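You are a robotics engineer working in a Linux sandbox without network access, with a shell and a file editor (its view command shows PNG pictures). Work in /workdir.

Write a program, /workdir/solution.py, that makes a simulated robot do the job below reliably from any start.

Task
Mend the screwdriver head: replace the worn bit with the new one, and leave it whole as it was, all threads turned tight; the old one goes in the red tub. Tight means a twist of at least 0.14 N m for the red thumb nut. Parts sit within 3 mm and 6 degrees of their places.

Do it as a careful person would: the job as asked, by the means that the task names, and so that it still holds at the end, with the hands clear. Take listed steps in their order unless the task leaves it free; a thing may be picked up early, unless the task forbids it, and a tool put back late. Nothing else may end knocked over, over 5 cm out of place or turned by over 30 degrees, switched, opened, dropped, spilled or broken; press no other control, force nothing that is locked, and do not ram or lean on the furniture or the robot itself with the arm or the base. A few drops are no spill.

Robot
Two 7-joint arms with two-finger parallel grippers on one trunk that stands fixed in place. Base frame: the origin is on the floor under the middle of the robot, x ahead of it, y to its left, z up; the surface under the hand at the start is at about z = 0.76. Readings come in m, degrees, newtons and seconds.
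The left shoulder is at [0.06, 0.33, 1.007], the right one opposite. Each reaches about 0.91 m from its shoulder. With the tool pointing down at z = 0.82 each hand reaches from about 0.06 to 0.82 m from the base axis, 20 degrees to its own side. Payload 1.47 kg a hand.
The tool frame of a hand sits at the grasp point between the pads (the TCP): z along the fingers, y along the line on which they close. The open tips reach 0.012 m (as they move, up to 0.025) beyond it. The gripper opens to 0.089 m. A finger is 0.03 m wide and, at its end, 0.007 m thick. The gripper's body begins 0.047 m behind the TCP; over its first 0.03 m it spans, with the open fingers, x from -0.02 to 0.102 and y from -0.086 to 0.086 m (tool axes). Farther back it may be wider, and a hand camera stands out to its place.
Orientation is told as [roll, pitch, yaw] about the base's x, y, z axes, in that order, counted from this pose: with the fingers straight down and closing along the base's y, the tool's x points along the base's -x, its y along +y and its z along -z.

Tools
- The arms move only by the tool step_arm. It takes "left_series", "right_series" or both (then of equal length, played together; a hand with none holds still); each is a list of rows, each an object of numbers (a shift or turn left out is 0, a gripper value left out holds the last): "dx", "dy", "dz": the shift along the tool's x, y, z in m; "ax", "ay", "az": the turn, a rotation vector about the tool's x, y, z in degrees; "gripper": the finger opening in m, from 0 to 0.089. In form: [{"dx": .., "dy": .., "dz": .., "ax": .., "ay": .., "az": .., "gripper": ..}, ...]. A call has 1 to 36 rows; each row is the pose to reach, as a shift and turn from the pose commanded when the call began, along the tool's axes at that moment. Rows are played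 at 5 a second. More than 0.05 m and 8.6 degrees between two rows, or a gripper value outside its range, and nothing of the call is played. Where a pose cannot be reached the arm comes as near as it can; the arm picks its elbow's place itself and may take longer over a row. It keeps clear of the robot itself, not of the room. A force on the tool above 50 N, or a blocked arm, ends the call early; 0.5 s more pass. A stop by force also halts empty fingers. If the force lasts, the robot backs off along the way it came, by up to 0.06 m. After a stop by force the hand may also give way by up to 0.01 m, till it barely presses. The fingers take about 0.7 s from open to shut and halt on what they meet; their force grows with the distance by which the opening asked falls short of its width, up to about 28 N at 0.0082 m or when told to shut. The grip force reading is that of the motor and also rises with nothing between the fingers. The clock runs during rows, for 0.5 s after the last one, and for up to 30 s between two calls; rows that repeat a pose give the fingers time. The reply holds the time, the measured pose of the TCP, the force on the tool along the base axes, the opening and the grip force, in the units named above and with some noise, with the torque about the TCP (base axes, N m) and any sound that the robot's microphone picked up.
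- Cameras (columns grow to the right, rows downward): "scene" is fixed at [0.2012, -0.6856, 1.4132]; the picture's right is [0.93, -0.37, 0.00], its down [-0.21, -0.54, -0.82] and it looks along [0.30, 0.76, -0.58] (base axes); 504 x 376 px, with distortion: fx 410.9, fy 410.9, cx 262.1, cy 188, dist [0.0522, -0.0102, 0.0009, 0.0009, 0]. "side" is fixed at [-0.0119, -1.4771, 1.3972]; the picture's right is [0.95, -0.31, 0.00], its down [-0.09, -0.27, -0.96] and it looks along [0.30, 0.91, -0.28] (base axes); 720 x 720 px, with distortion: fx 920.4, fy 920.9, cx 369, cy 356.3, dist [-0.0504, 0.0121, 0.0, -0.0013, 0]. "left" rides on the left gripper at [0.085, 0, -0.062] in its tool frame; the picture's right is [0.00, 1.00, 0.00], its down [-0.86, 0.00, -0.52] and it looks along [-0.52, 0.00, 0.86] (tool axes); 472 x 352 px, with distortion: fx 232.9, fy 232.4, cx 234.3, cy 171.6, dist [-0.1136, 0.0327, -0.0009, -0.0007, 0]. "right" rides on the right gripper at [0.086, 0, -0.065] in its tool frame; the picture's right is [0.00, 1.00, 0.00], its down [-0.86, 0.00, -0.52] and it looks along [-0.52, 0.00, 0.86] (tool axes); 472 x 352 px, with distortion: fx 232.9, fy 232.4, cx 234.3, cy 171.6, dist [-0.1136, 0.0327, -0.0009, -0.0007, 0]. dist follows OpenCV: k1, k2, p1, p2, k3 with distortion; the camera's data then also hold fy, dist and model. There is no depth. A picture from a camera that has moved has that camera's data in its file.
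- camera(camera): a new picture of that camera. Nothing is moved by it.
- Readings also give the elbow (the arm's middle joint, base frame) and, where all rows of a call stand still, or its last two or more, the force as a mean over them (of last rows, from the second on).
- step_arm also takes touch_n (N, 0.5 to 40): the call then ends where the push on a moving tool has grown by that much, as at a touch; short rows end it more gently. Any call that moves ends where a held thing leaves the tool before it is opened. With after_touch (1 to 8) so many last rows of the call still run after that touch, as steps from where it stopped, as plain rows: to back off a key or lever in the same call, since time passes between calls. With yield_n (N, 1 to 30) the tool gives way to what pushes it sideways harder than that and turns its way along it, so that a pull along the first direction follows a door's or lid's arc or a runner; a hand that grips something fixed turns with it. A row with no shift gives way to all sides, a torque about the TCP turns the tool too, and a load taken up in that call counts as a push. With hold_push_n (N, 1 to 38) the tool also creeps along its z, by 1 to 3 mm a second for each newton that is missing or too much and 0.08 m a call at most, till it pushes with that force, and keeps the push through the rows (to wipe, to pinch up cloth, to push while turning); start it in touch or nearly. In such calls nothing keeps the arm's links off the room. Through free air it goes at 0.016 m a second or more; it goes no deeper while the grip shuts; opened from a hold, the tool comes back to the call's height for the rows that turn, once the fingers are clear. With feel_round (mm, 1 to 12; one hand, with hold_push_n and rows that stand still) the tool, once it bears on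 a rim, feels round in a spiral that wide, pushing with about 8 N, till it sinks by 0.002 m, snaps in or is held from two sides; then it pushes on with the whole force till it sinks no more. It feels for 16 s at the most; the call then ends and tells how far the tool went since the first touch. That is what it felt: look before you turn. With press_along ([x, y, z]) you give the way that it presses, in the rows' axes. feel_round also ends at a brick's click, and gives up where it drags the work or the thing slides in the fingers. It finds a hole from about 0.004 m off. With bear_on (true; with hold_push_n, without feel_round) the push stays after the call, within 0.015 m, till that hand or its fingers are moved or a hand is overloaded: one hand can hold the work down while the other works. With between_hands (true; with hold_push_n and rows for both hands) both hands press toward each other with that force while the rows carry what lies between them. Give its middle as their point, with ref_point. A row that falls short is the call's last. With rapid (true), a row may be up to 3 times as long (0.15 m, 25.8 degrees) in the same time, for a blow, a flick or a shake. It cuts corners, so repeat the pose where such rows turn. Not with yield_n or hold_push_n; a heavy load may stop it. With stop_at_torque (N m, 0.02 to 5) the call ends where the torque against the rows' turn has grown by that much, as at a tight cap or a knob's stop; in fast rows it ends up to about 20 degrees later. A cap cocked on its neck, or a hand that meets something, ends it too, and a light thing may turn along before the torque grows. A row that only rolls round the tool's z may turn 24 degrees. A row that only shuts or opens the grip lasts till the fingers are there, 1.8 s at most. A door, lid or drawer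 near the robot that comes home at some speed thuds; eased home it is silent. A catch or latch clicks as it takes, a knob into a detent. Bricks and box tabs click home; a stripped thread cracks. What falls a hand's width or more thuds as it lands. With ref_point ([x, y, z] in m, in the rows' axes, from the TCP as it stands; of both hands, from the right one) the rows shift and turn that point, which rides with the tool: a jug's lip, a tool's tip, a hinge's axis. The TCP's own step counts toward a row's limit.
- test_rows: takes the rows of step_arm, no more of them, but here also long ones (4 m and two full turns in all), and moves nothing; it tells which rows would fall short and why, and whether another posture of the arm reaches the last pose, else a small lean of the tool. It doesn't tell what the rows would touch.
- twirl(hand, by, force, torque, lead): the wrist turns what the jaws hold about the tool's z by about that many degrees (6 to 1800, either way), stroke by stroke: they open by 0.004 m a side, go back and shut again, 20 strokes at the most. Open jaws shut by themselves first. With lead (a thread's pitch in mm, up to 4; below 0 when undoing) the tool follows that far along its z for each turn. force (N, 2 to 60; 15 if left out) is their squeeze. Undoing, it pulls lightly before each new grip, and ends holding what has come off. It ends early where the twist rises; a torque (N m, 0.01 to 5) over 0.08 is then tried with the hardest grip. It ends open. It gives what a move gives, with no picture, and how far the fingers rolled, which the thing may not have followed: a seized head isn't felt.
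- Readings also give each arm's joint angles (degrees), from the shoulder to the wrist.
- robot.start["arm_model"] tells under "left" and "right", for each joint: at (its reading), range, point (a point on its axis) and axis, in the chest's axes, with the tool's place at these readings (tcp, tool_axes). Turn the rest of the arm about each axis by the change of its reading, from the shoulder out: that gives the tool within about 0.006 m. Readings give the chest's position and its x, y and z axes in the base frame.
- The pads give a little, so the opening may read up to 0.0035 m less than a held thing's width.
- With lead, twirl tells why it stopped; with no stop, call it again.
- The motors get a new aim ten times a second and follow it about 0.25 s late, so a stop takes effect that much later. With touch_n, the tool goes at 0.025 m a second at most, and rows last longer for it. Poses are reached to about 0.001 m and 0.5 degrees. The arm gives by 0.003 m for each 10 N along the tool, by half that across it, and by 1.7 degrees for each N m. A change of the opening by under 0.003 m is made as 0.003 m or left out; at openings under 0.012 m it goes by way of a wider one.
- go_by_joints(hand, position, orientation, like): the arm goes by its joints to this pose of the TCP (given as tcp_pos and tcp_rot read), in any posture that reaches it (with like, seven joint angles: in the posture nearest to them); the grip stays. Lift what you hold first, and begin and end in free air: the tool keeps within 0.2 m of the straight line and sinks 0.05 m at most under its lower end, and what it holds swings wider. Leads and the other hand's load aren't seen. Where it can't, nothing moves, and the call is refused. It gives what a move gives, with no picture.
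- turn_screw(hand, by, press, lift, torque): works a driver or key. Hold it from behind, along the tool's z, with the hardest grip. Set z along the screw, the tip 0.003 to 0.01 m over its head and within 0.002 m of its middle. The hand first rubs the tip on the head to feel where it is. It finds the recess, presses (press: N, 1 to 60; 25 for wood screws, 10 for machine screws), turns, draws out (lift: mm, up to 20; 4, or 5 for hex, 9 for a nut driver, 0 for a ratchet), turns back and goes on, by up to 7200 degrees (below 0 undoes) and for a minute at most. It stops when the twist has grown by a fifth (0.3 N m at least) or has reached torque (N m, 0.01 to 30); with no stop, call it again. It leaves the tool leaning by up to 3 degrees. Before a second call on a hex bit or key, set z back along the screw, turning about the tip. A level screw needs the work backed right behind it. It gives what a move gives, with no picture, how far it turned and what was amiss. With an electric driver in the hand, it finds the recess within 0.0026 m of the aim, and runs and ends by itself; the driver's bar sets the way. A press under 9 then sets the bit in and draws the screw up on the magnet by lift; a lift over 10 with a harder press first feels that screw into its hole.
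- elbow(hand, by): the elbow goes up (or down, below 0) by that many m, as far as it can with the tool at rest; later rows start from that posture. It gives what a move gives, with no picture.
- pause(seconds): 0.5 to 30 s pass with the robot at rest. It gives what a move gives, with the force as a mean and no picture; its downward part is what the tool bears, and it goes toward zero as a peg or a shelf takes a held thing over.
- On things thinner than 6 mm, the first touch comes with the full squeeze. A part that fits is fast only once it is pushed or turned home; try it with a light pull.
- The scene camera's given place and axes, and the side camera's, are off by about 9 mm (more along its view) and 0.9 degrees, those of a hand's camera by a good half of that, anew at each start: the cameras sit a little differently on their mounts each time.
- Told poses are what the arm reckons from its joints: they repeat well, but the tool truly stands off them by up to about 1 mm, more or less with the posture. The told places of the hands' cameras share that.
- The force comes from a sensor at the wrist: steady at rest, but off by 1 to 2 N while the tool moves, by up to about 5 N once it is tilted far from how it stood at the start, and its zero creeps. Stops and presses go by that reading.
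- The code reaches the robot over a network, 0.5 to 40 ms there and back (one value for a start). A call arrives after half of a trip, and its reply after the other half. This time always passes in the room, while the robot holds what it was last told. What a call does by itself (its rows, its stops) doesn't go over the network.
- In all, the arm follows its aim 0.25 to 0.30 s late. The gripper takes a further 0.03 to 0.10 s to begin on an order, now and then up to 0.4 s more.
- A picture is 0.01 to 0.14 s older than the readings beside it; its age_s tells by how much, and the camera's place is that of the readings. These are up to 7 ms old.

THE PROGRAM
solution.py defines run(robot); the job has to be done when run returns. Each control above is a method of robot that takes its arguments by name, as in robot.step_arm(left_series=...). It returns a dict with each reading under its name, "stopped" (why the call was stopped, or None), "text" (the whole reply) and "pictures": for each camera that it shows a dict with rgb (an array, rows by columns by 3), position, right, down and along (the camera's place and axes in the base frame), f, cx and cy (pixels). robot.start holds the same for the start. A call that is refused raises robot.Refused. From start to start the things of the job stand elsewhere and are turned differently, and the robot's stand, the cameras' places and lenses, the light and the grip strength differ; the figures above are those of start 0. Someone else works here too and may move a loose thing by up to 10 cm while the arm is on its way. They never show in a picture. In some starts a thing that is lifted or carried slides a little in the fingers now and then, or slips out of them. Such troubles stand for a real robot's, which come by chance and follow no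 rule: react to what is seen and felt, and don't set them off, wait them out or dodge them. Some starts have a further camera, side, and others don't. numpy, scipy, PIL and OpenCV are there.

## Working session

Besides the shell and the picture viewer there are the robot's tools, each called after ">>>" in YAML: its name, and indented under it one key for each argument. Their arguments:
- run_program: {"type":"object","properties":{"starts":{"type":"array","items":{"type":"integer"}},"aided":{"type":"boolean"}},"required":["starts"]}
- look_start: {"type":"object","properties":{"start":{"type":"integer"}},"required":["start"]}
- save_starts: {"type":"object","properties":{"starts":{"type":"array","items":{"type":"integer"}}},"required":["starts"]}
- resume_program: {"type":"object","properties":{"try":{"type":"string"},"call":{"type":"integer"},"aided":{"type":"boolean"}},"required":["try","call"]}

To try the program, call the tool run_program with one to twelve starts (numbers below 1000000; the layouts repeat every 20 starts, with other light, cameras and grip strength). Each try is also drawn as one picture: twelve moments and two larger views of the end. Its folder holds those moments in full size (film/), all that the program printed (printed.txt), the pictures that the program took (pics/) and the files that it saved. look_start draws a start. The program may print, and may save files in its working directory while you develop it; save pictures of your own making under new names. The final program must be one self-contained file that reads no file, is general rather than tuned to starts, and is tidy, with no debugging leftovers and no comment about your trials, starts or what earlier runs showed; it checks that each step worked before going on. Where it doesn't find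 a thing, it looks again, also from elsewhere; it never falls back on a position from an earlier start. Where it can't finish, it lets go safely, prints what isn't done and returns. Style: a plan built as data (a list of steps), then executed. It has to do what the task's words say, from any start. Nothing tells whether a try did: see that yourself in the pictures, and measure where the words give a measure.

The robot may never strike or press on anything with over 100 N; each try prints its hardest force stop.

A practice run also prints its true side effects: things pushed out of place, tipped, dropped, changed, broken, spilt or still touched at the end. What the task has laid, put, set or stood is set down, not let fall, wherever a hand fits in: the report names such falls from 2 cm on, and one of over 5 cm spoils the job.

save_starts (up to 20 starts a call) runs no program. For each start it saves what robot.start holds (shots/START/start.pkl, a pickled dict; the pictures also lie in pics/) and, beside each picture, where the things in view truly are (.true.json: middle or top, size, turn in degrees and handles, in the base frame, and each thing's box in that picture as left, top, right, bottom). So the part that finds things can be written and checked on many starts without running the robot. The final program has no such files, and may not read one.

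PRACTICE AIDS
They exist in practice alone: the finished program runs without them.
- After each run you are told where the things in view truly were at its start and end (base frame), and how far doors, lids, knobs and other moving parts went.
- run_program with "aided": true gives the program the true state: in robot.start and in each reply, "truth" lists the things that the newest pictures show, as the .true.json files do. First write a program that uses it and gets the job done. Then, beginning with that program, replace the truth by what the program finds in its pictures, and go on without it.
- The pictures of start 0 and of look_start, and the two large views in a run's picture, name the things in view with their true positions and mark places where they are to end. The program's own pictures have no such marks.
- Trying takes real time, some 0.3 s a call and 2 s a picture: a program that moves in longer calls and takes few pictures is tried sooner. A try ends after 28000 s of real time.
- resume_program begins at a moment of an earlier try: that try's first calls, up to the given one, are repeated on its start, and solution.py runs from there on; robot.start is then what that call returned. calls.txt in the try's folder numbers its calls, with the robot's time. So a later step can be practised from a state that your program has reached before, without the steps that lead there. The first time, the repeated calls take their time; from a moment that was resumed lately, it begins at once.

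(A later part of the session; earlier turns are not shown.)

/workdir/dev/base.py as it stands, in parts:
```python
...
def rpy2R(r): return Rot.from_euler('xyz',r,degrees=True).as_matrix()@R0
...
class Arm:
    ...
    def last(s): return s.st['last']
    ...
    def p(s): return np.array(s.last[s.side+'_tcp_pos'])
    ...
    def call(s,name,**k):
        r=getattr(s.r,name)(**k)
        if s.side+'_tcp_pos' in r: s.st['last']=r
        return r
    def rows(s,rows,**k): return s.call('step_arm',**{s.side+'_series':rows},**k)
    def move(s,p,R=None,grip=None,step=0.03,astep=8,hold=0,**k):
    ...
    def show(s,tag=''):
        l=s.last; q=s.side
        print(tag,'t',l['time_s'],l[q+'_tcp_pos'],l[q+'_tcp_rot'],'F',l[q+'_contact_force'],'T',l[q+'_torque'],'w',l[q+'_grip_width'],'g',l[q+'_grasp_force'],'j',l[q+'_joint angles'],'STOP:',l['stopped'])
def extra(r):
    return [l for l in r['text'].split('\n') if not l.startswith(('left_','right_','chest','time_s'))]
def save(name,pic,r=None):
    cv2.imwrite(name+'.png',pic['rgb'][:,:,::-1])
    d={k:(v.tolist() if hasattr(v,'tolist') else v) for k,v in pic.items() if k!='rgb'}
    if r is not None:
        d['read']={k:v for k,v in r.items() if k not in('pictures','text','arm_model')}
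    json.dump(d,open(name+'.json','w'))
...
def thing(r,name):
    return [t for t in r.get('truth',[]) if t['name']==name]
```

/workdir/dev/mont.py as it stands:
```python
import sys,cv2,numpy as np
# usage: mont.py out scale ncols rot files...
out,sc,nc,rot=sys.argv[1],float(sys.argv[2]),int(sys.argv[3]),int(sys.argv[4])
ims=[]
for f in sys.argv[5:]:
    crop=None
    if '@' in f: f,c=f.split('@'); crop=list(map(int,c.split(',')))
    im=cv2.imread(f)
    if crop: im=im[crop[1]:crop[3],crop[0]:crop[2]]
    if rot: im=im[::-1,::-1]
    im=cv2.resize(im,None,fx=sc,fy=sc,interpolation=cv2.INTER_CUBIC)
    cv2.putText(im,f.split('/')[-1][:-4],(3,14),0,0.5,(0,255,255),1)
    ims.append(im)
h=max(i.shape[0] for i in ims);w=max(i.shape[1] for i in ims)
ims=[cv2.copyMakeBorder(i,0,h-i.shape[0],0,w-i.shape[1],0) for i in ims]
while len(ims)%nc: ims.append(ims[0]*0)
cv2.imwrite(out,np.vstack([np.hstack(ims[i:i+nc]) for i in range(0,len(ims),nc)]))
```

View /workdir/m.png

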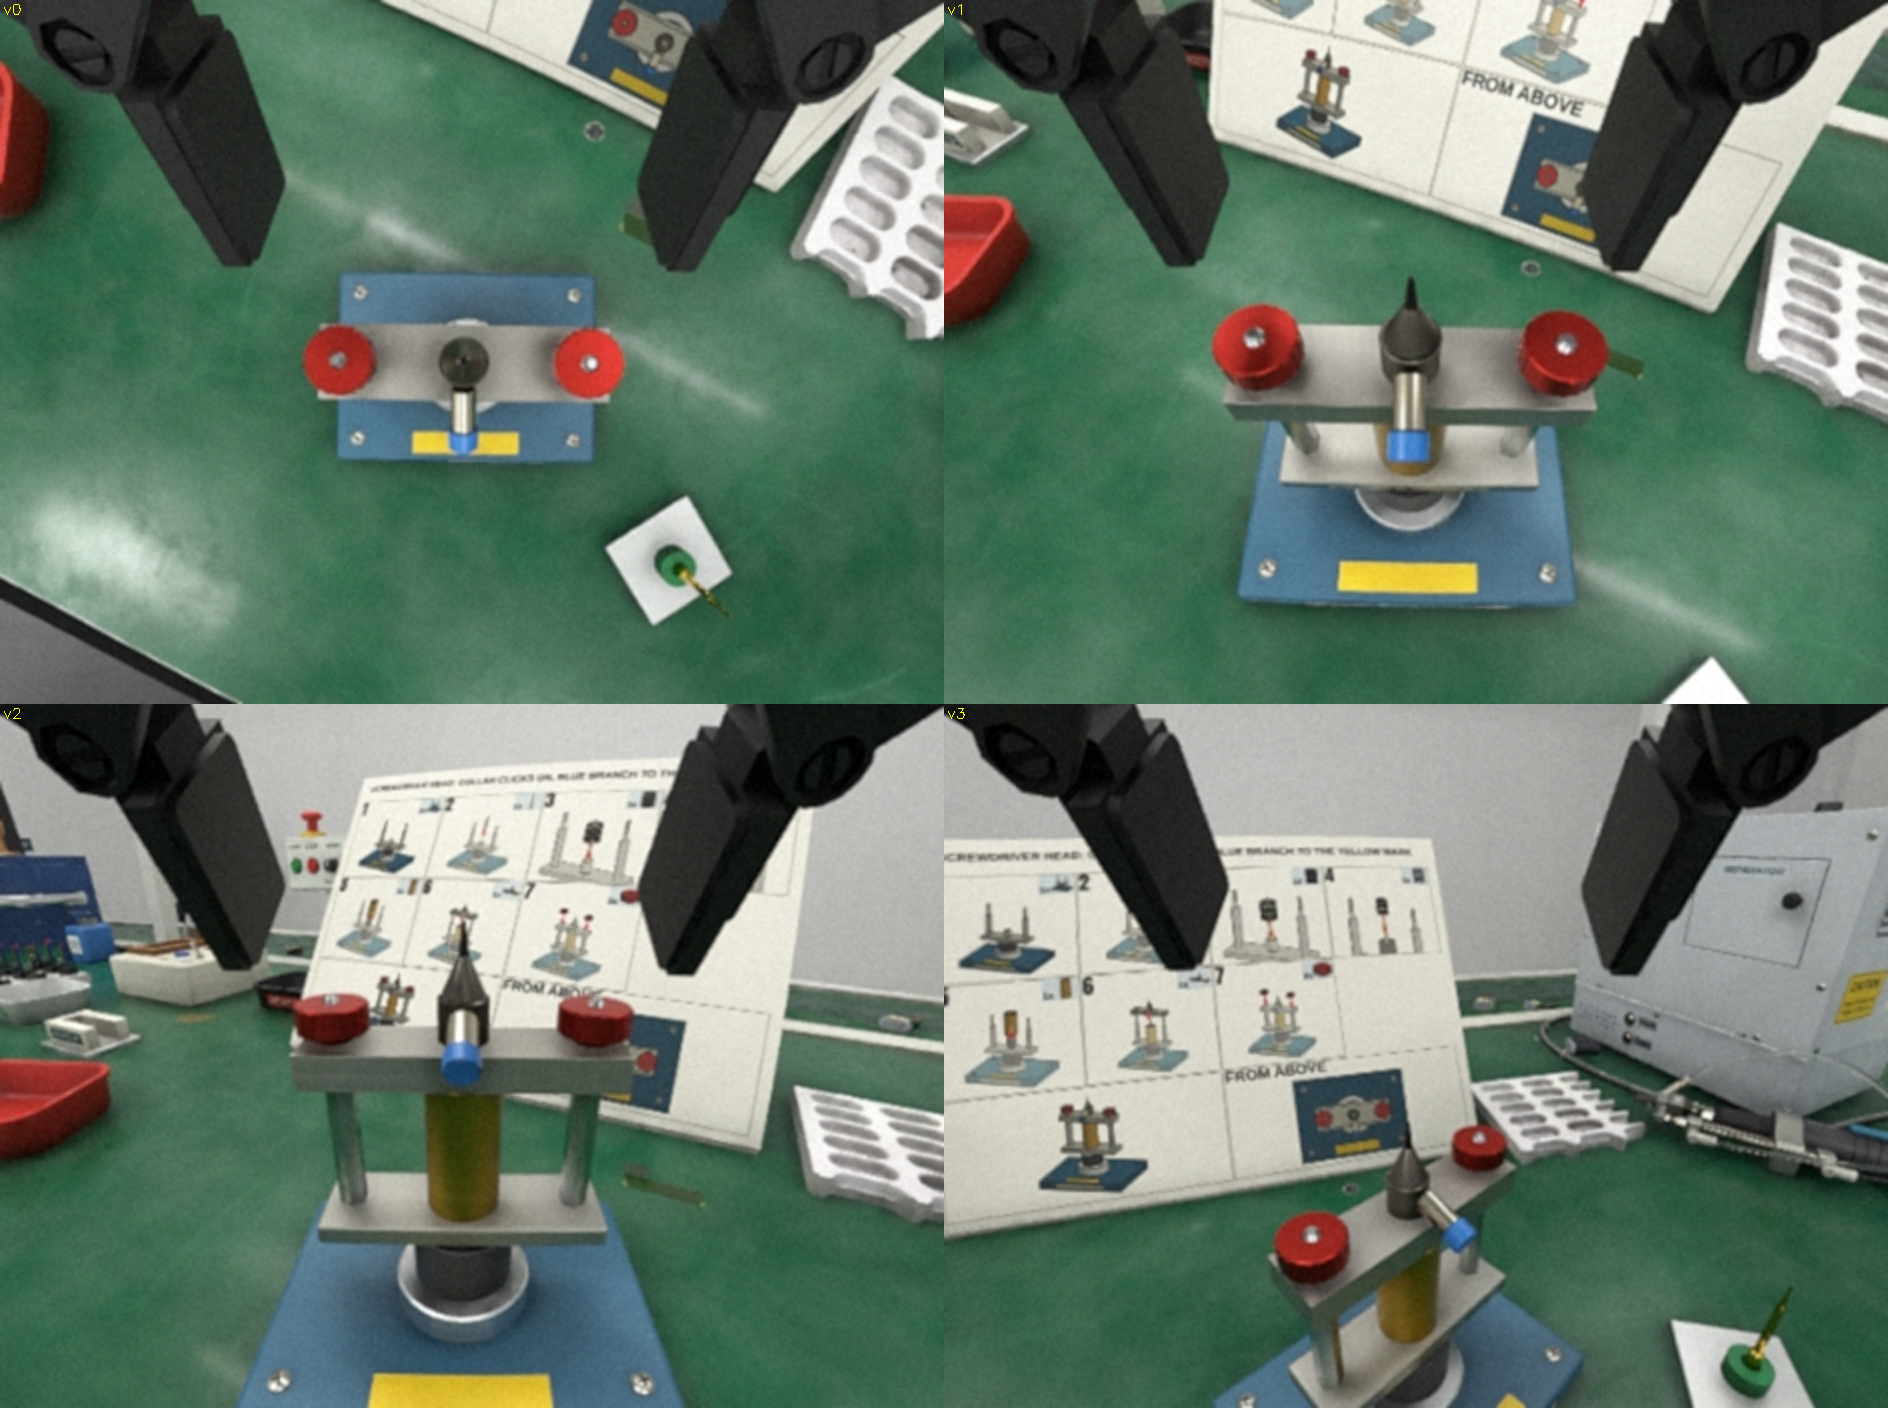

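View /workdir/m2.png

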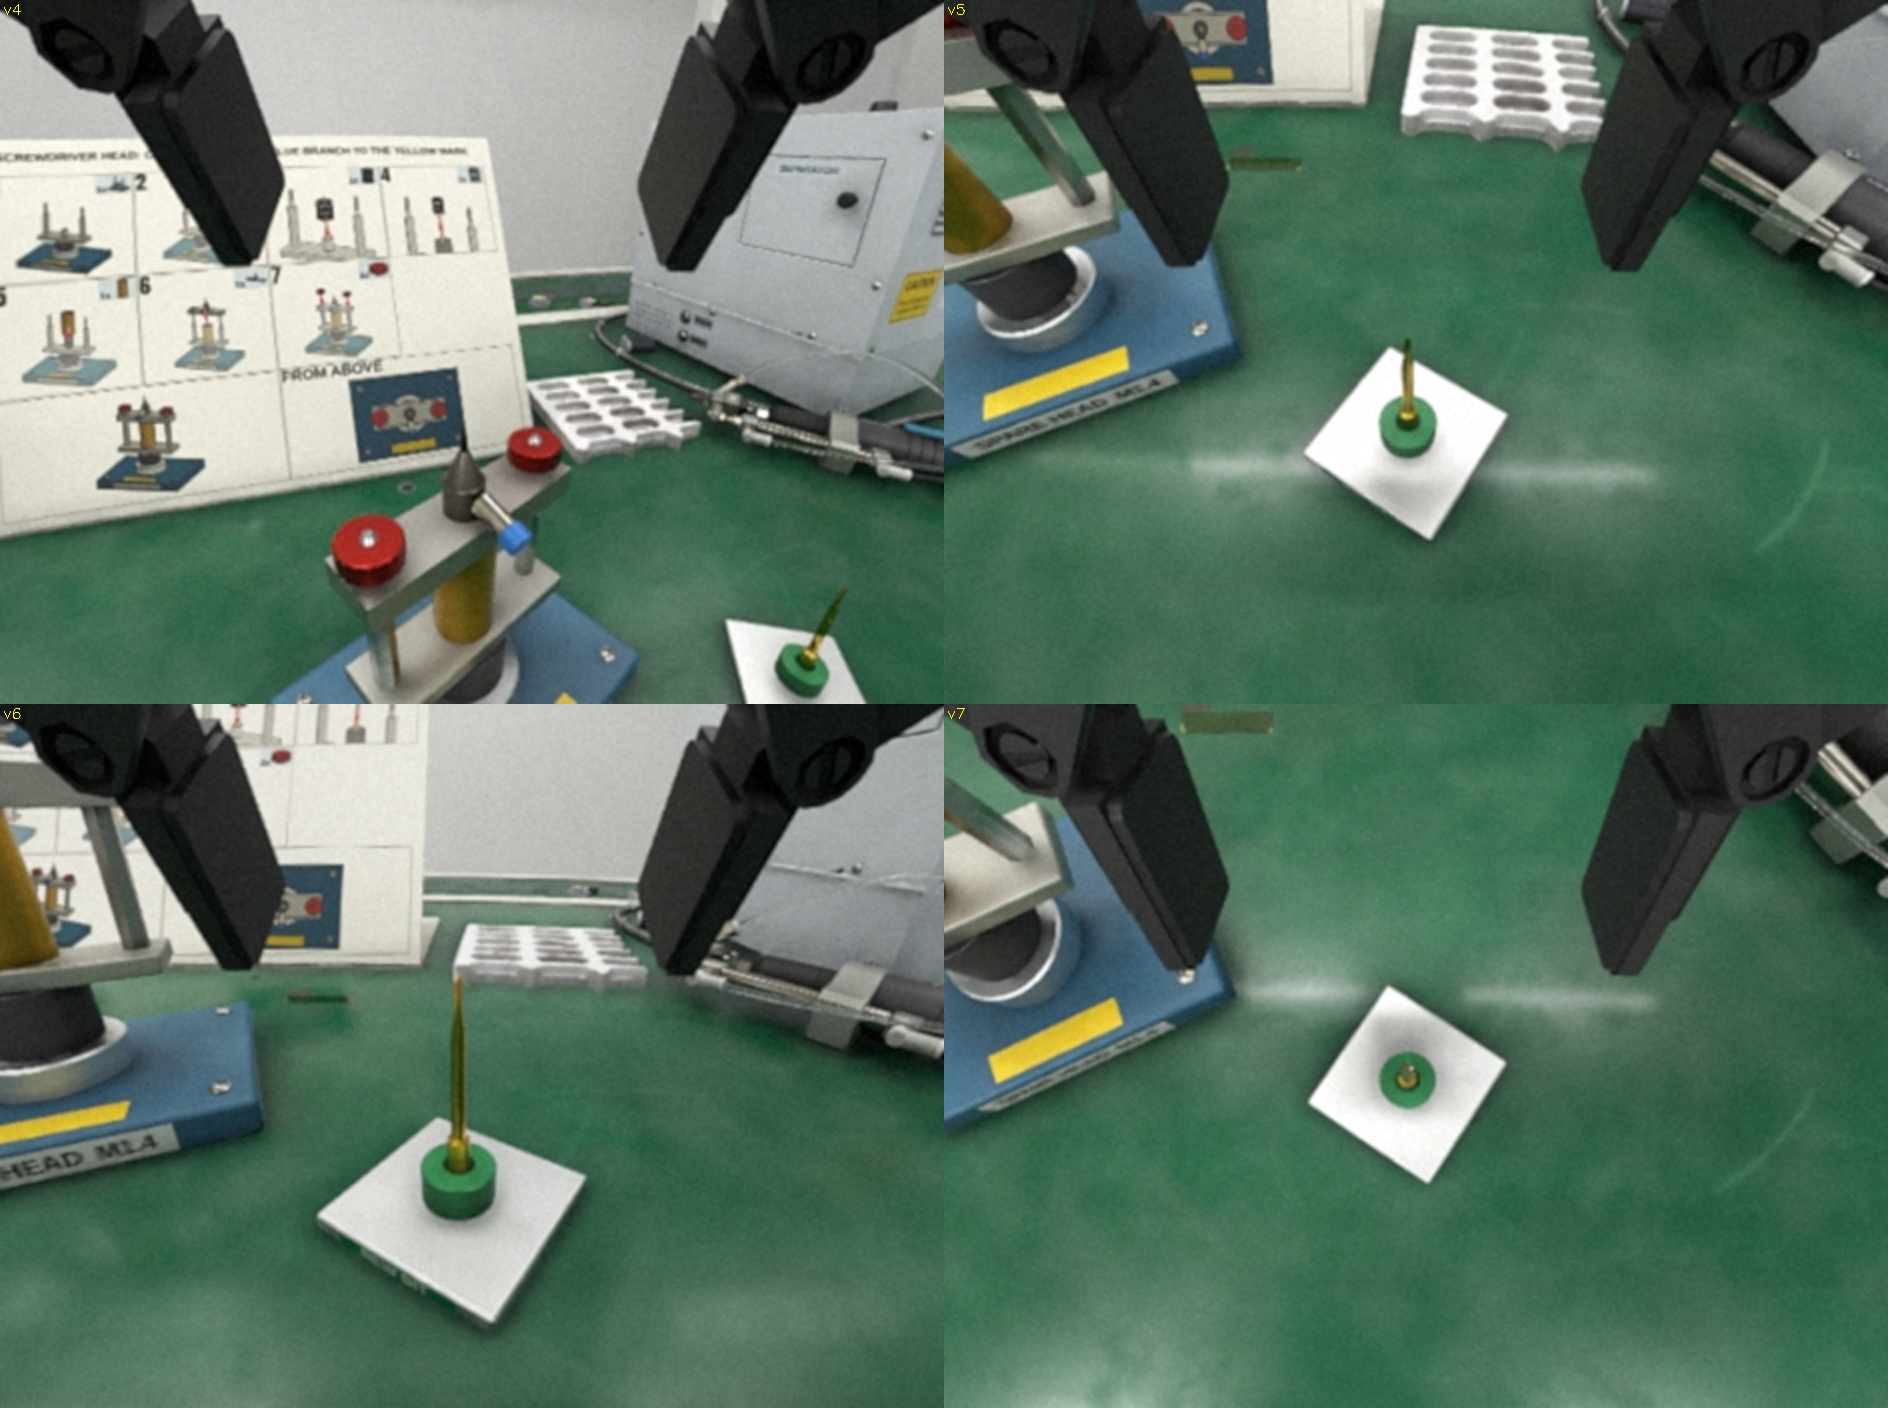

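```bash
cd /workdir; cat >> dev/base.py <<'E'
def down(psi): return rpy2R([0,0,psi])
def wrap(a): return (a+180)%360-180
def posture(side,p,psi):
    sg=1 if side=='right' else -1
    phi=np.degrees(np.arctan2(p[1]+0.33*sg,p[0]-0.06))
    return [float(sg*phi),0.,0.,110.,0.,70.,float(sg*wrap(phi-psi+180))]
def jump(A,p,psi):
    return A.call('go_by_joints',hand=A.side,position=list(map(float,p)),orientation=[0,0,float(wrap(psi))],like=posture(A.side,p,psi))
def snap(A,n,cam=None):
    cam=cam or A.side
    r=A.r.camera(camera=cam); save(n,r['pictures'][cam],A.last); return r
def tr(r,skip=('leaflet','sticker','tape','tray','module','scrap','separator','dial','auto-','tube','trigger','switch')):
    for t in r.get('truth',[]):
        if not any(k in t['name'] for k in skip): print('    T',t['name'],t.get('centre'),t.get('size'),t.get('yaw'),t.get('tilt'),t.get('foot_top_z'))
E
cat > dev/e3.py <<'E'
def run(robot):
    st={'last':robot.start}
    A=Arm(robot,'right',st); L=Arm(robot,'left',st)
    S=np.array(thing(robot.start,'service stand')[0]['centre']); yaw=thing(robot.start,'service stand')[0]['yaw']
    ex=np.array([np.cos(np.radians(yaw)),np.sin(np.radians(yaw)),0]); S[2]=0
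    L.move([0.3,0.4,1.15])
    N=S+0.04*ex; Z=np.array([0,0,1.])
    psi=yaw+180
    jump(A,N+Z*1.05,psi); A.show('jump'); print(extra(A.last))
    A.move(N+Z*0.95,down(psi),grip=0.04,hold=1); A.show('above')
    for d in [0.0002]*4+[-0.0002]*4:
        A.rows([{'dx':d}]); print('dx',d,A.p,A.last['right_tcp_rot'])
    for d in [0.0002]*4+[-0.0002]*4:
        A.rows([{'dy':d}]); print('dy',d,A.p,A.last['right_tcp_rot'])
    for i in range(4):
        A.rows([{}]); print('none',A.p,A.last['right_tcp_rot'])
    for dp in (0,90):
        A.move(N+Z*0.95,down(psi+dp),grip=0.034,hold=1)
        A.move(N+Z*0.912,down(psi+dp),hold=1,touch_n=4); A.show('at nut')
        snap(A,f'nut{dp}')
        A.rows([{}]*3); A.show('rest')
        A.rows([{'gripper':0.0}]*6); A.show('grip')
        A.rows([{}]*3); A.show('rest')
        for d in [0.0005,0.0005,-0.002,0.001]:
            A.rows([{'dy':d}]*4); A.show(f'dy{d}')
        if dp==0:
            A.rows([{'gripper':0.034}]*3); A.show('open')
    r=A.call('twirl',hand='right',by=-720,force=25,lead=-1.0); A.show('twirl'); print(extra(r))
    tr(snap(A,'tw1'))
    r=A.call('twirl',hand='right',by=-1800,force=25,lead=-1.0); A.show('twirl'); print(extra(r))
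    tr(snap(A,'tw2'))
E
cat dev/base.py dev/e3.py > solution.py
```

```text
(no output)
```

>>> run_program:
  starts: [2]
  aided: true

```text
start 2: the program ran to its end; ended at 180 s after 48 calls; force stops 0; side effects: none; picture: runs/004_start2/film.png
truly, at the start (base frame, m): service stand middle [0.451, -0.238, 0.83], turned -65.0 degrees; new bit middle [0.397, -0.403, 0.8], turned -123.0 degrees; brass barrel middle [0.451, -0.238, 0.848], turned -65.0 degrees; nose yoke middle [0.443, -0.242, 0.897], turned -65.0 degrees; red thumb nut middle [0.434, -0.202, 0.891], turned -65.0 degrees; red thumb nut middle [0.468, -0.275, 0.891], turned -65.0 degrees; head scrap top [0.434, 0.128, 0.764], turned -68.0 degrees; red tub middle [0.434, 0.128, 0.777], turned -68.0 degrees; green bit stand middle [0.397, -0.403, 0.769], turned -123.0 degrees; screwdriver head leaflet middle [0.738, -0.16, 0.893], turned -91.0 degrees; separator door middle [0.654, -0.666, 0.974], turned to 0.0 degrees (shut 0.0, open 110.0); round sticker middle [0.622, -0.247, 0.76], turned -21.0 degrees; module holder middle [0.557, 0.263, 0.775], turned -88.0 degrees; vibration dial middle [0.646, -0.733, 1.068], turned to -0.0 degrees (shut -110.0, open 110.0)
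truly, at the end (base frame, m): service stand middle [0.451, -0.238, 0.83], turned -65.0 degrees; new bit middle [0.397, -0.403, 0.8], turned -123.0 degrees; brass barrel middle [0.451, -0.238, 0.848], turned -65.0 degrees; nose yoke middle [0.443, -0.242, 0.897], turned -65.0 degrees; red thumb nut middle [0.434, -0.202, 0.891], turned -65.0 degrees; red thumb nut middle [0.468, -0.275, 0.895], turned 72.0 degrees; head scrap top [0.434, 0.128, 0.764], turned -68.0 degrees; tape strip middle [0.575, -0.31, 0.76], turned -91.0 degrees; green bit stand middle [0.397, -0.403, 0.769], turned -123.0 degrees; round sticker middle [0.622, -0.247, 0.76], turned -21.0 degrees; screwdriver head leaflet middle [0.738, -0.16, 0.893], turned -91.0 degrees; torn foam tray middle [0.669, -0.466, 0.767], turned -94.0 degrees; auto-feed screwdriver middle [0.519, -0.637, 0.782], turned -141.0 degrees; clear screw tube middle [0.539, -0.684, 0.823]; screwdriver trigger middle [0.478, -0.688, 0.803], turned to -0.0 degrees (shut 0.0, open 3.0); red tub middle [0.434, 0.128, 0.777], turned -68.0 degrees
truly, parts that move: separator door turns from 0 (shut) to 110 (open) degrees: 0 at the start, 0 to 0 on the way, 0 at the end; vibration dial turns from -110 (shut) to 110 (open) degrees: -0 at the start, -0 to -0 on the way, -0 at the end; screwdriver trigger turns from 0 (shut) to 3 (open) degrees: -0 at the start, -0 to -0 on the way, -0 at the end
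.1, -16.5] STOP: None
dy0.0005 t 48.9 [0.4677, -0.275, 0.9119] [0.1, -0.3, -154.9] F [0.0, -0.6, 0.3] T [0.1, -0.01, -0.02] w 0.022 g 28.0 j [12.5, -6.9, -4.6, 134.1, -1.0, 53.1, -16.6] STOP: None
dy0.0005 t 50.3 [0.4678, -0.275, 0.9119] [0.0, -0.4, -154.9] F [-2.1, 0.8, 0.4] T [-0.05, 0.0, -0.06] w 0.022 g 28.1 j [12.5, -6.8, -4.7, 134.0, -0.9, 53.2, -16.7] STOP: None
dy-0.002 t 51.6 [0.4678, -0.275, 0.9118] [0.0, -0.3, -155.0] F [0.1, -3.3, 0.3] T [0.11, 0.08, 0.0] w 0.022 g 28.1 j [12.5, -6.9, -4.7, 134.0, -0.8, 53.2, -16.6] STOP: None
dy0.001 t 53.0 [0.4678, -0.275, 0.9118] [-0.1, -0.3, -155.0] F [-0.1, -0.6, 0.1] T [0.06, 0.01, -0.02] w 0.022 g 27.9 j [12.5, -6.9, -4.7, 134.0, -0.7, 53.1, -16.8] STOP: None
twirl t 115.8 [0.4681, -0.2752, 0.9142] [-0.5, -0.7, -154.8] F [0.2, -0.5, 0.0] T [0.07, 0.01, -0.01] w 0.0327 g 0.1 j [7.4, -6.7, 0.1, 133.3, 0.4, 54.2, -17.9] STOP: None
['fingers rolled: -720.0', 'strokes: 6']
    T service stand [0.451, -0.238, 0.83] [0.15, 0.11, 0.139] -65.0 0 [0.76, 0.899]
    T new bit [0.397, -0.403, 0.8] [0.006, 0.006, 0.068] -123.0 0 [0.766, 0.834]
    T brass barrel [0.451, -0.238, 0.848] [0.026, 0.025, 0.05] -65.0 0 [0.823, 0.873]
    T nose yoke [0.443, -0.242, 0.897] [0.1, 0.043, 0.048] -65.0 0 [0.873, 0.921]
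    T red thumb nut [0.434, -0.202, 0.891] [0.022, 0.021, 0.012] -65.0 0 [0.885, 0.897]
    T red thumb nut [0.468, -0.275, 0.893] [0.022, 0.021, 0.012] -66.0 0 [0.887, 0.899]
    T green bit stand [0.397, -0.403, 0.769] [0.06, 0.06, 0.018] -123.0 0 [0.76, 0.778]
    T red tub [0.434, 0.128, 0.777] [0.125, 0.092, 0.034] -68.0 0 [0.76, 0.794]
twirl t 180.4 [0.4681, -0.2747, 0.9163] [-0.9, 0.7, -14.9] F [0.5, -0.2, 0.2] T [0.01, 0.08, 0.0] w 0.0327 g 0.0 j [13.3, -6.8, -5.2, 132.9, -1.5, 54.8, -156.1] STOP: None
['fingers rolled: -860.0', 'strokes: 6']
    T service stand [0.451, -0.238, 0.83] [0.15, 0.11, 0.139] -65.0 0 [0.76, 0.899]
    T new bit [0.397, -0.403, 0.8] [0.006, 0.006, 0.068] -123.0 0 [0.766, 0.834]
    T brass barrel [0.451, -0.238, 0.848] [0.026, 0.025, 0.05] -65.0 0 [0.823, 0.873]
    T nose yoke [0.443, -0.242, 0.897] [0.1, 0.043, 0.048] -65.0 0 [0.873, 0.921]
    T red thumb nut [0.434, -0.202, 0.891] [0.022, 0.021, 0.012] -65.0 0 [0.885, 0.897]
    T red thumb nut [0.468, -0.275, 0.895] [0.022, 0.021, 0.012] 72.0 0 [0.889, 0.901]
    T green bit stand [0.397, -0.403, 0.769] [0.06, 0.06, 0.018] -123.0 0 [0.76, 0.778]
    T red tub [0.434, 0.128, 0.777] [0.125, 0.092, 0.034] -68.0 0 [0.76, 0.794]
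```

```bash
cd /workdir; D=$(ls -d runs/* | tail -1); cat $D/printed.txt | sed 's/ j \[.*\] STOP: None//' | cut -c1-600; python3 dev/mont.py m.png 1.5 2 1 $D/nut*.png $D/tw*.png
```

```text
jump t 5.8 [0.4686, -0.2741, 1.0499] [-0.1, 0.1, 115.3] F [-0.1, 0.0, 0.7] T [-0.01, -0.01, -0.01] w 0.0889 g 0.1
[]
above t 7.4 [0.4666, -0.2744, 0.9499] [0.1, -0.1, 114.8] F [-0.1, -0.3, 0.4] T [0.04, -0.01, -0.01] w 0.0399 g 0.1
dx 0.0002 [ 0.4666 -0.2744  0.9501] [0.1, -0.1, 114.8]
dx 0.0002 [ 0.4672 -0.2753  0.9505] [0.1, -0.1, 114.8]
dx 0.0002 [ 0.4672 -0.2751  0.9504] [0.1, -0.1, 114.8]
dx 0.0002 [ 0.4672 -0.2751  0.9504] [0.1, -0.1, 114.8]
dx -0.0002 [ 0.4672 -0.2751  0.9504] [0.1, -0.1, 114.8]
dx -0.0002 [ 0.4672 -0.2751  0.9504] [0.1, -0.1, 114.8]
dx -0.0002 [ 0.4672 -0.2751  0.9504] [0.1, -0.1, 114.8]
dx -0.0002 [ 0.4672 -0.2751  0.9504] [0.1, -0.1, 114.8]
dy 0.0002 [ 0.4665 -0.2743  0.9504] [0.1, -0.1, 114.8]
dy 0.0002 [ 0.4666 -0.2744  0.9504] [0.1, -0.1, 114.8]
dy 0.0002 [ 0.4665 -0.2744  0.9504] [0.1, -0.1, 114.8]
dy 0.0002 [ 0.4665 -0.2744  0.9504] [0.1, -0.1, 114.8]
dy -0.0002 [ 0.4665 -0.2744  0.9504] [0.1, -0.1, 114.8]
dy -0.0002 [ 0.4665 -0.2744  0.9504] [0.1, -0.1, 114.8]
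dy -0.0002 [ 0.4665 -0.2744  0.9504] [0.1, -0.1, 114.8]
dy -0.0002 [ 0.4665 -0.2744  0.9504] [0.1, -0.1, 114.8]
none [ 0.4665 -0.2744  0.9504] [0.1, -0.1, 114.8]
none [ 0.4665 -0.2744  0.9504] [0.1, -0.1, 114.8]
none [ 0.4665 -0.2744  0.9504] [0.1, -0.1, 114.8]
none [ 0.4665 -0.2744  0.9504] [0.1, -0.1, 114.8]
at nut t 26.2 [0.4682, -0.2739, 0.9123] [-0.1, 0.3, 115.3] F [0.0, -0.3, 0.0] T [0.04, -0.01, -0.01] w 0.0338 g 0.1
rest t 27.4 [0.4683, -0.2741, 0.9125] [-0.1, 0.3, 115.3] F [0.2, -0.3, 0.0] T [0.03, 0.04, -0.01] w 0.0338 g 0.0
grip t 29.6 [0.4677, -0.2744, 0.9125] [0.0, 0.3, 115.3] F [-2.2, -1.4, 0.9] T [0.06, 0.14, -0.06] w 0.0209 g 27.9
rest t 30.8 [0.4677, -0.2744, 0.9125] [0.0, 0.3, 115.3] F [-2.7, -1.4, 0.8] T [0.04, 0.08, -0.01] w 0.0209 g 28.3
dy0.0005 t 32.1 [0.4677, -0.2744, 0.9125] [0.0, 0.3, 115.3] F [-0.1, -0.1, 0.2] T [-0.08, 0.09, 0.03] w 0.0209 g 27.8
dy0.0005 t 33.5 [0.4677, -0.2744, 0.9125] [0.0, 0.3, 115.3] F [0.4, 0.0, 0.4] T [-0.02, 0.15, 0.02] w 0.0209 g 27.6
dy-0.002 t 34.9 [0.4677, -0.2744, 0.9125] [0.1, 0.2, 115.3] F [-3.5, -0.8, 1.6] T [0.06, -0.01, -0.01] w 0.0209 g 27.8
dy0.001 t 36.3 [0.4677, -0.2744, 0.9124] [0.0, 0.3, 115.3] F [0.3, -0.1, 0.2] T [0.01, 0.08, -0.03] w 0.0209 g 27.7
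open t 37.6 [0.4677, -0.2745, 0.9122] [0.0, 0.3, 115.3] F [0.4, -0.2, 0.2] T [0.01, 0.06, 0.0] w 0.0338 g 0.1
at nut t 43.1 [0.4674, -0.2745, 0.9116] [0.1, -0.3, -154.9] F [-0.1, -0.4, 0.3] T [0.05, -0.01, 0.0] w 0.0338 g 0.2
rest t 44.4 [0.4675, -0.2745, 0.9118] [0.1, -0.3, -154.9] F [-0.1, -0.2, 0.2] T [0.01, -0.01, 0.0] w 0.0338 g 0.1
grip t 46.3 [0.4677, -0.275, 0.9118] [0.2, -0.3, -155.0] F [0.8, -2.8, 0.3] T [0.09, 0.03, -0.08] w 0.022 g 27.9
rest t 47.5 [0.4677, -0.275, 0.9118] [0.2, -0.3, -154.9] F [0.9, -3.0, 0.1] T [0.11, 0.01, -0.08] w 0.022 g 28.2
dy0.0005 t 48.9 [0.4677, -0.275, 0.9119] [0.1, -0.3, -154.9] F [0.0, -0.6, 0.3] T [0.1, -0.01, -0.02] w 0.022 g 28.0
dy0.0005 t 50.3 [0.4678, -0.275, 0.9119] [0.0, -0.4, -154.9] F [-2.1, 0.8, 0.4] T [-0.05, 0.0, -0.06] w 0.022 g 28.1
dy-0.002 t 51.6 [0.4678, -0.275, 0.9118] [0.0, -0.3, -155.0] F [0.1, -3.3, 0.3] T [0.11, 0.08, 0.0] w 0.022 g 28.1
dy0.001 t 53.0 [0.4678, -0.275, 0.9118] [-0.1, -0.3, -155.0] F [-0.1, -0.6, 0.1] T [0.06, 0.01, -0.02] w 0.022 g 27.9
twirl t 115.8 [0.4681, -0.2752, 0.9142] [-0.5, -0.7, -154.8] F [0.2, -0.5, 0.0] T [0.07, 0.01, -0.01] w 0.0327 g 0.1
['fingers rolled: -720.0', 'strokes: 6']
    T service stand [0.451, -0.238, 0.83] [0.15, 0.11, 0.139] -65.0 0 [0.76, 0.899]
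    T new bit [0.397, -0.403, 0.8] [0.006, 0.006, 0.068] -123.0 0 [0.766, 0.834]
    T brass barrel [0.451, -0.238, 0.848] [0.026, 0.025, 0.05] -65.0 0 [0.823, 0.873]
    T nose yoke [0.443, -0.242, 0.897] [0.1, 0.043, 0.048] -65.0 0 [0.873, 0.921]
    T red thumb nut [0.434, -0.202, 0.891] [0.022, 0.021, 0.012] -65.0 0 [0.885, 0.897]
    T red thumb nut [0.468, -0.275, 0.893] [0.022, 0.021, 0.012] -66.0 0 [0.887, 0.899]
    T green bit stand [0.397, -0.403, 0.769] [0.06, 0.06, 0.018] -123.0 0 [0.76, 0.778]
    T red tub [0.434, 0.128, 0.777] [0.125, 0.092, 0.034] -68.0 0 [0.76, 0.794]
twirl t 180.4 [0.4681, -0.2747, 0.9163] [-0.9, 0.7, -14.9] F [0.5, -0.2, 0.2] T [0.01, 0.08, 0.0] w 0.0327 g 0.0
['fingers rolled: -860.0', 'strokes: 6']
    T service stand [0.451, -0.238, 0.83] [0.15, 0.11, 0.139] -65.0 0 [0.76, 0.899]
    T new bit [0.397, -0.403, 0.8] [0.006, 0.006, 0.068] -123.0 0 [0.766, 0.834]
    T brass barrel [0.451, -0.238, 0.848] [0.026, 0.025, 0.05] -65.0 0 [0.823, 0.873]
    T nose yoke [0.443, -0.242, 0.897] [0.1, 0.043, 0.048] -65.0 0 [0.873, 0.921]
    T red thumb nut [0.434, -0.202, 0.891] [0.022, 0.021, 0.012] -65.0 0 [0.885, 0.897]
    T red thumb nut [0.468, -0.275, 0.895] [0.022, 0.021, 0.012] 72.0 0 [0.889, 0.901]
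    T green bit stand [0.397, -0.403, 0.769] [0.06, 0.06, 0.018] -123.0 0 [0.76, 0.778]
    T red tub [0.434, 0.128, 0.777] [0.125, 0.092, 0.034] -68.0 0 [0.76, 0.794]
```

View /workdir/m.png

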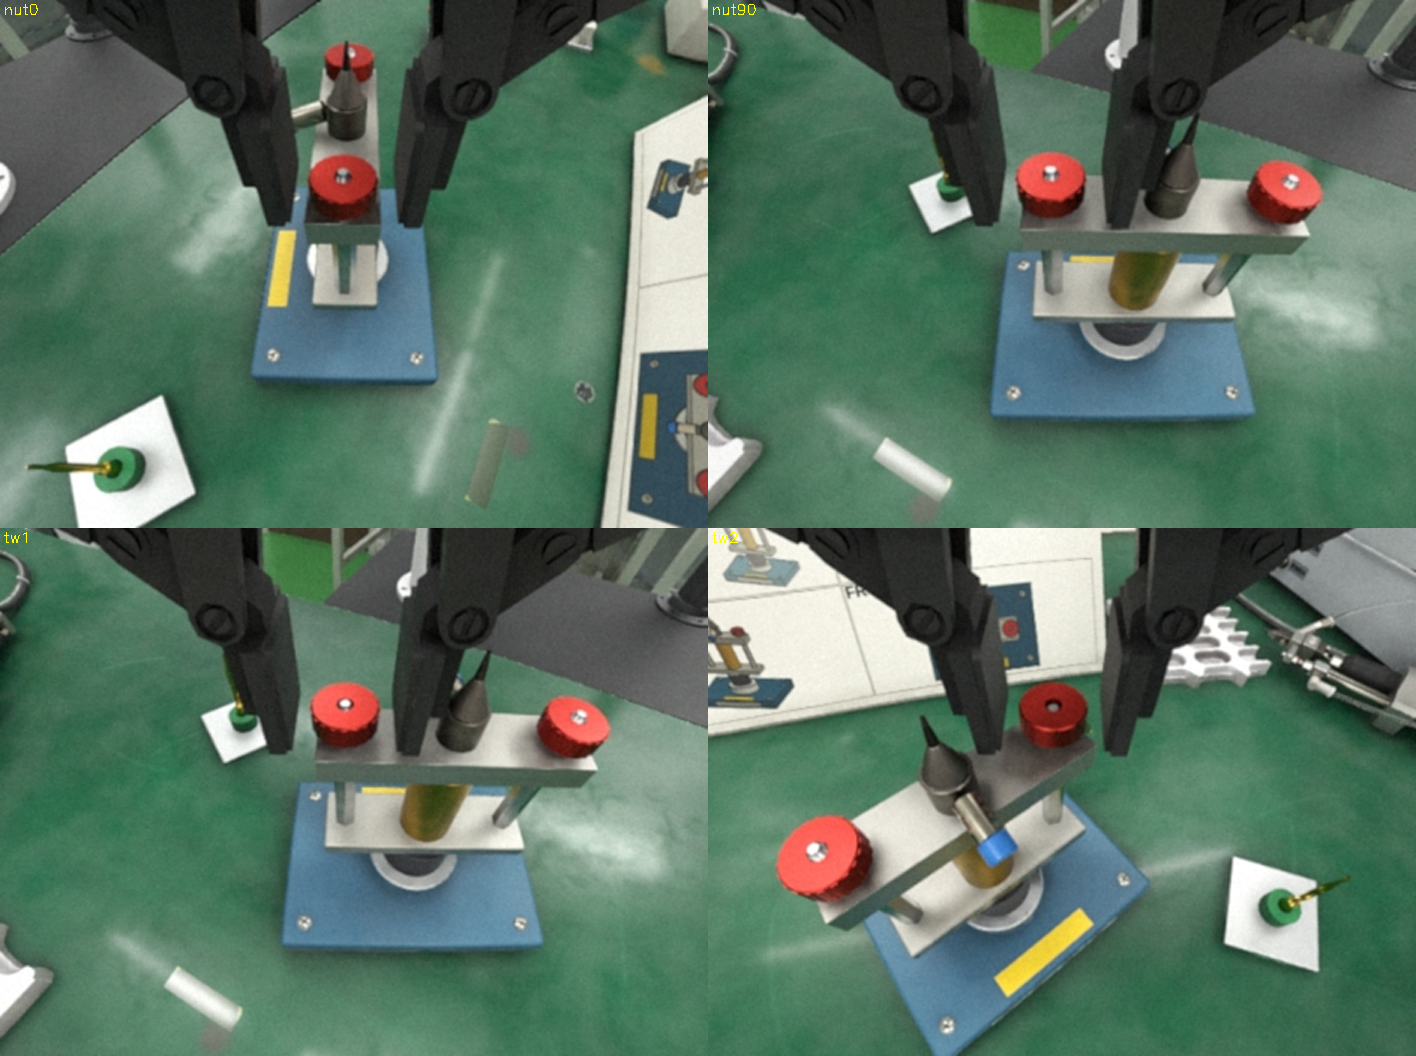

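```bash
cd /workdir; tail -3 runs/004_start2/calls.txt; ls -la --time-style=full-iso runs/004_start2/*.png | cut -c30-; cat > dev/e4.py <<'E'
import time
def run(robot):
    st={'last':robot.start}
    A=Arm(robot,'right',st); L=Arm(robot,'left',st)
    S=np.array([0.451,-0.2385,0]); yaw=-65
    ex=np.array([np.cos(np.radians(yaw)),np.sin(np.radians(yaw)),0]);Z=np.array([0,0,1.])
    psi=yaw+180
    for k,N in enumerate([S+0.04*ex,S-0.04*ex]):
        if k:
            A.move([*A.p[:2],0.98]); A.move(N+Z*0.98,down(psi),grip=0.034); A.move(N+Z*0.912,down(psi),hold=1,touch_n=4)
        for i in range(6):
            t0=time.time()
            r=A.call('twirl',hand='right',by=-1800,force=25,lead=-1.0); A.show('twirl'); print(extra(r),time.time()-t0)
            tr(snap(A,f'tw{k}{i}'),skip=('service','bit','barrel','yoke','tub','leaflet','sticker','tape','tray','module','scrap','separator','dial','auto-','tube','trigger','switch'))
            if A.w<0.025: break
        A.move([*A.p[:2],0.97],step=0.005); A.show('up')
        P=np.array([0.42+0.06*k,-0.08,0])
        A.move(P+Z*0.97,down(psi)); snap(A,f'held{k}')
        A.move(P+Z*0.80,down(psi)); A.move(P+Z*0.78,touch_n=3,step=0.002); A.show('down')
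        A.rows([{'gripper':0.034}]*3); tr(snap(A,f'put{k}'))
    A.move([*A.p[:2],0.98]); A.move(S+Z*0.97,down(psi),grip=0.045); snap(A,'yoke')
E
cat dev/base.py dev/e4.py > solution.py
```

```text
46 115.8 s camera
47 180.4 s twirl
48 180.4 s camera
420 1970-01-01 00:00:00.000000000 +0000 runs/004_start2/film.png
017 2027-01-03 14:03:31.333098206 +0000 runs/004_start2/nut0.png
612 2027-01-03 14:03:50.473097347 +0000 runs/004_start2/nut90.png
427 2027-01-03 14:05:27.641092983 +0000 runs/004_start2/tw1.png
580 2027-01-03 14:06:51.073089236 +0000 runs/004_start2/tw2.png
```

>>> resume_program:
  try: "004_start2"
  call: 47
  aided: true

```text
start 2: the program ran to its end; ended at 318 s after 46 calls; force stops 0; side effects: none; picture: runs/005_start2/film.png
truly, at the start (base frame, m): service stand middle [0.451, -0.238, 0.83], turned -65.0 degrees; new bit middle [0.397, -0.403, 0.8], turned -123.0 degrees; brass barrel middle [0.451, -0.238, 0.848], turned -65.0 degrees; nose yoke middle [0.443, -0.242, 0.897], turned -65.0 degrees; red thumb nut middle [0.434, -0.202, 0.891], turned -65.0 degrees; red thumb nut middle [0.468, -0.275, 0.891], turned -65.0 degrees; head scrap top [0.434, 0.128, 0.764], turned -68.0 degrees; red tub middle [0.434, 0.128, 0.777], turned -68.0 degrees; green bit stand middle [0.397, -0.403, 0.769], turned -123.0 degrees; screwdriver head leaflet middle [0.738, -0.16, 0.893], turned -91.0 degrees; separator door middle [0.654, -0.666, 0.974], turned to 0.0 degrees (shut 0.0, open 110.0); round sticker middle [0.622, -0.247, 0.76], turned -21.0 degrees; module holder middle [0.557, 0.263, 0.775], turned -88.0 degrees; vibration dial middle [0.646, -0.733, 1.068], turned to -0.0 degrees (shut -110.0, open 110.0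)
truly, at the end (base frame, m): service stand middle [0.451, -0.238, 0.83], turned -65.0 degrees; new bit middle [0.397, -0.403, 0.8], turned -123.0 degrees; brass barrel middle [0.451, -0.238, 0.848], turned -65.0 degrees; nose yoke middle [0.444, -0.242, 0.897], turned -65.0 degrees; red thumb nut middle [0.434, -0.202, 0.891], turned -65.0 degrees; red thumb nut middle [0.42, -0.082, 0.766], turned 165.0 degrees; head scrap top [0.434, 0.128, 0.764], turned -68.0 degrees; red tub middle [0.434, 0.128, 0.777], turned -68.0 degrees; round sticker middle [0.622, -0.247, 0.76], turned -21.0 degrees; screwdriver head leaflet middle [0.738, -0.16, 0.893], turned -91.0 degrees; tape strip middle [0.575, -0.31, 0.76], turned -91.0 degrees; green bit stand middle [0.397, -0.403, 0.769], turned -123.0 degrees; module holder middle [0.557, 0.263, 0.775], turned -88.0 degrees
truly, parts that move: separator door turns from 0 (shut) to 110 (open) degrees: 0 at the start, 0 to 0 on the way, 0 at the end; vibration dial turns from -110 (shut) to 110 (open) degrees: -0 at the start, -0 to -0 on the way, -0 at the end; screwdriver trigger turns from 0 (shut) to 3 (open) degrees: -0 at the start, -0 to -0 on the way, -0 at the end
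ed in row 11 (right hand): the force on the tool changed by as much as was asked; the commanded pose now lies on the row's line, as far along as the tool got
    T service stand [0.451, -0.238, 0.83] [0.15, 0.11, 0.139] -65.0 0 [0.76, 0.899]
    T new bit [0.397, -0.403, 0.8] [0.006, 0.006, 0.068] -123.0 0 [0.766, 0.834]
    T brass barrel [0.451, -0.238, 0.848] [0.026, 0.025, 0.05] -65.0 0 [0.823, 0.873]
    T nose yoke [0.443, -0.242, 0.897] [0.1, 0.043, 0.048] -65.0 0 [0.873, 0.921]
    T red thumb nut [0.434, -0.202, 0.891] [0.022, 0.021, 0.012] -65.0 0 [0.885, 0.897]
    T red thumb nut [0.42, -0.082, 0.766] [0.022, 0.021, 0.012] 165.0 0 [0.76, 0.772]
    T red tub [0.434, 0.128, 0.777] [0.125, 0.092, 0.034] -68.0 0 [0.76, 0.794]
    T green bit stand [0.397, -0.403, 0.769] [0.06, 0.06, 0.018] -123.0 0 [0.76, 0.778]
    T reject tub [0.775, 0.142, 0.777] [0.125, 0.092, 0.034] -87.0 0 [0.76, 0.794]
twirl t 279.8 [0.4225, -0.1011, 0.9785] [0.2, 0.5, 86.0] F [0.3, -0.1, 0.1] T [0.01, 0.02, 0.0] w 0.0 g 23.1 j [167.3, -111.4, -35.8, 114.8, -91.0, 147.5, -175.3] STOP: the jaws are shut, and hold nothing
['fingers rolled: 0.0', 'strokes: 0', 'stopped: the jaws are shut, and hold nothing'] 1.6221914291381836
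    T red thumb nut [0.434, -0.202, 0.891] [0.022, 0.021, 0.012] -65.0 0 [0.885, 0.897]
    T red thumb nut [0.42, -0.082, 0.766] [0.022, 0.021, 0.012] 165.0 0 [0.76, 0.772]
up t 280.8 [0.4223, -0.1019, 0.9714] [0.5, 1.0, 85.9] F [0.1, 0.0, 0.3] T [0.01, 0.0, 0.0] w 0.0 g 22.7 j [163.4, -109.6, -40.1, 115.4, -88.6, 143.6, -175.4] STOP: None
down t 314.0 [0.4503, -0.0857, 0.8269] [2.2, 3.2, 77.5] F [0.2, -0.7, 0.2] T [0.1, 0.02, -0.01] w 0.0 g 22.9 j [143.9, -98.8, -74.9, 118.6, -88.1, 110.4, -175.4] STOP: None
    T service stand [0.451, -0.238, 0.83] [0.15, 0.11, 0.139] -65.0 0 [0.76, 0.899]
    T new bit [0.397, -0.403, 0.8] [0.006, 0.006, 0.068] -123.0 0 [0.766, 0.834]
    T brass barrel [0.451, -0.238, 0.848] [0.026, 0.025, 0.05] -65.0 0 [0.823, 0.873]
    T nose yoke [0.444, -0.242, 0.897] [0.1, 0.043, 0.048] -65.0 0 [0.873, 0.921]
    T red thumb nut [0.434, -0.202, 0.891] [0.022, 0.021, 0.012] -65.0 0 [0.885, 0.897]
    T red thumb nut [0.42, -0.082, 0.766] [0.022, 0.021, 0.012] 165.0 0 [0.76, 0.772]
    T red tub [0.434, 0.128, 0.777] [0.125, 0.092, 0.034] -68.0 0 [0.76, 0.794]
    T green bit stand [0.397, -0.403, 0.769] [0.06, 0.06, 0.018] -123.0 0 [0.76, 0.778]
    T reject tub [0.775, 0.142, 0.777] [0.125, 0.092, 0.034] -87.0 0 [0.76, 0.794]
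```

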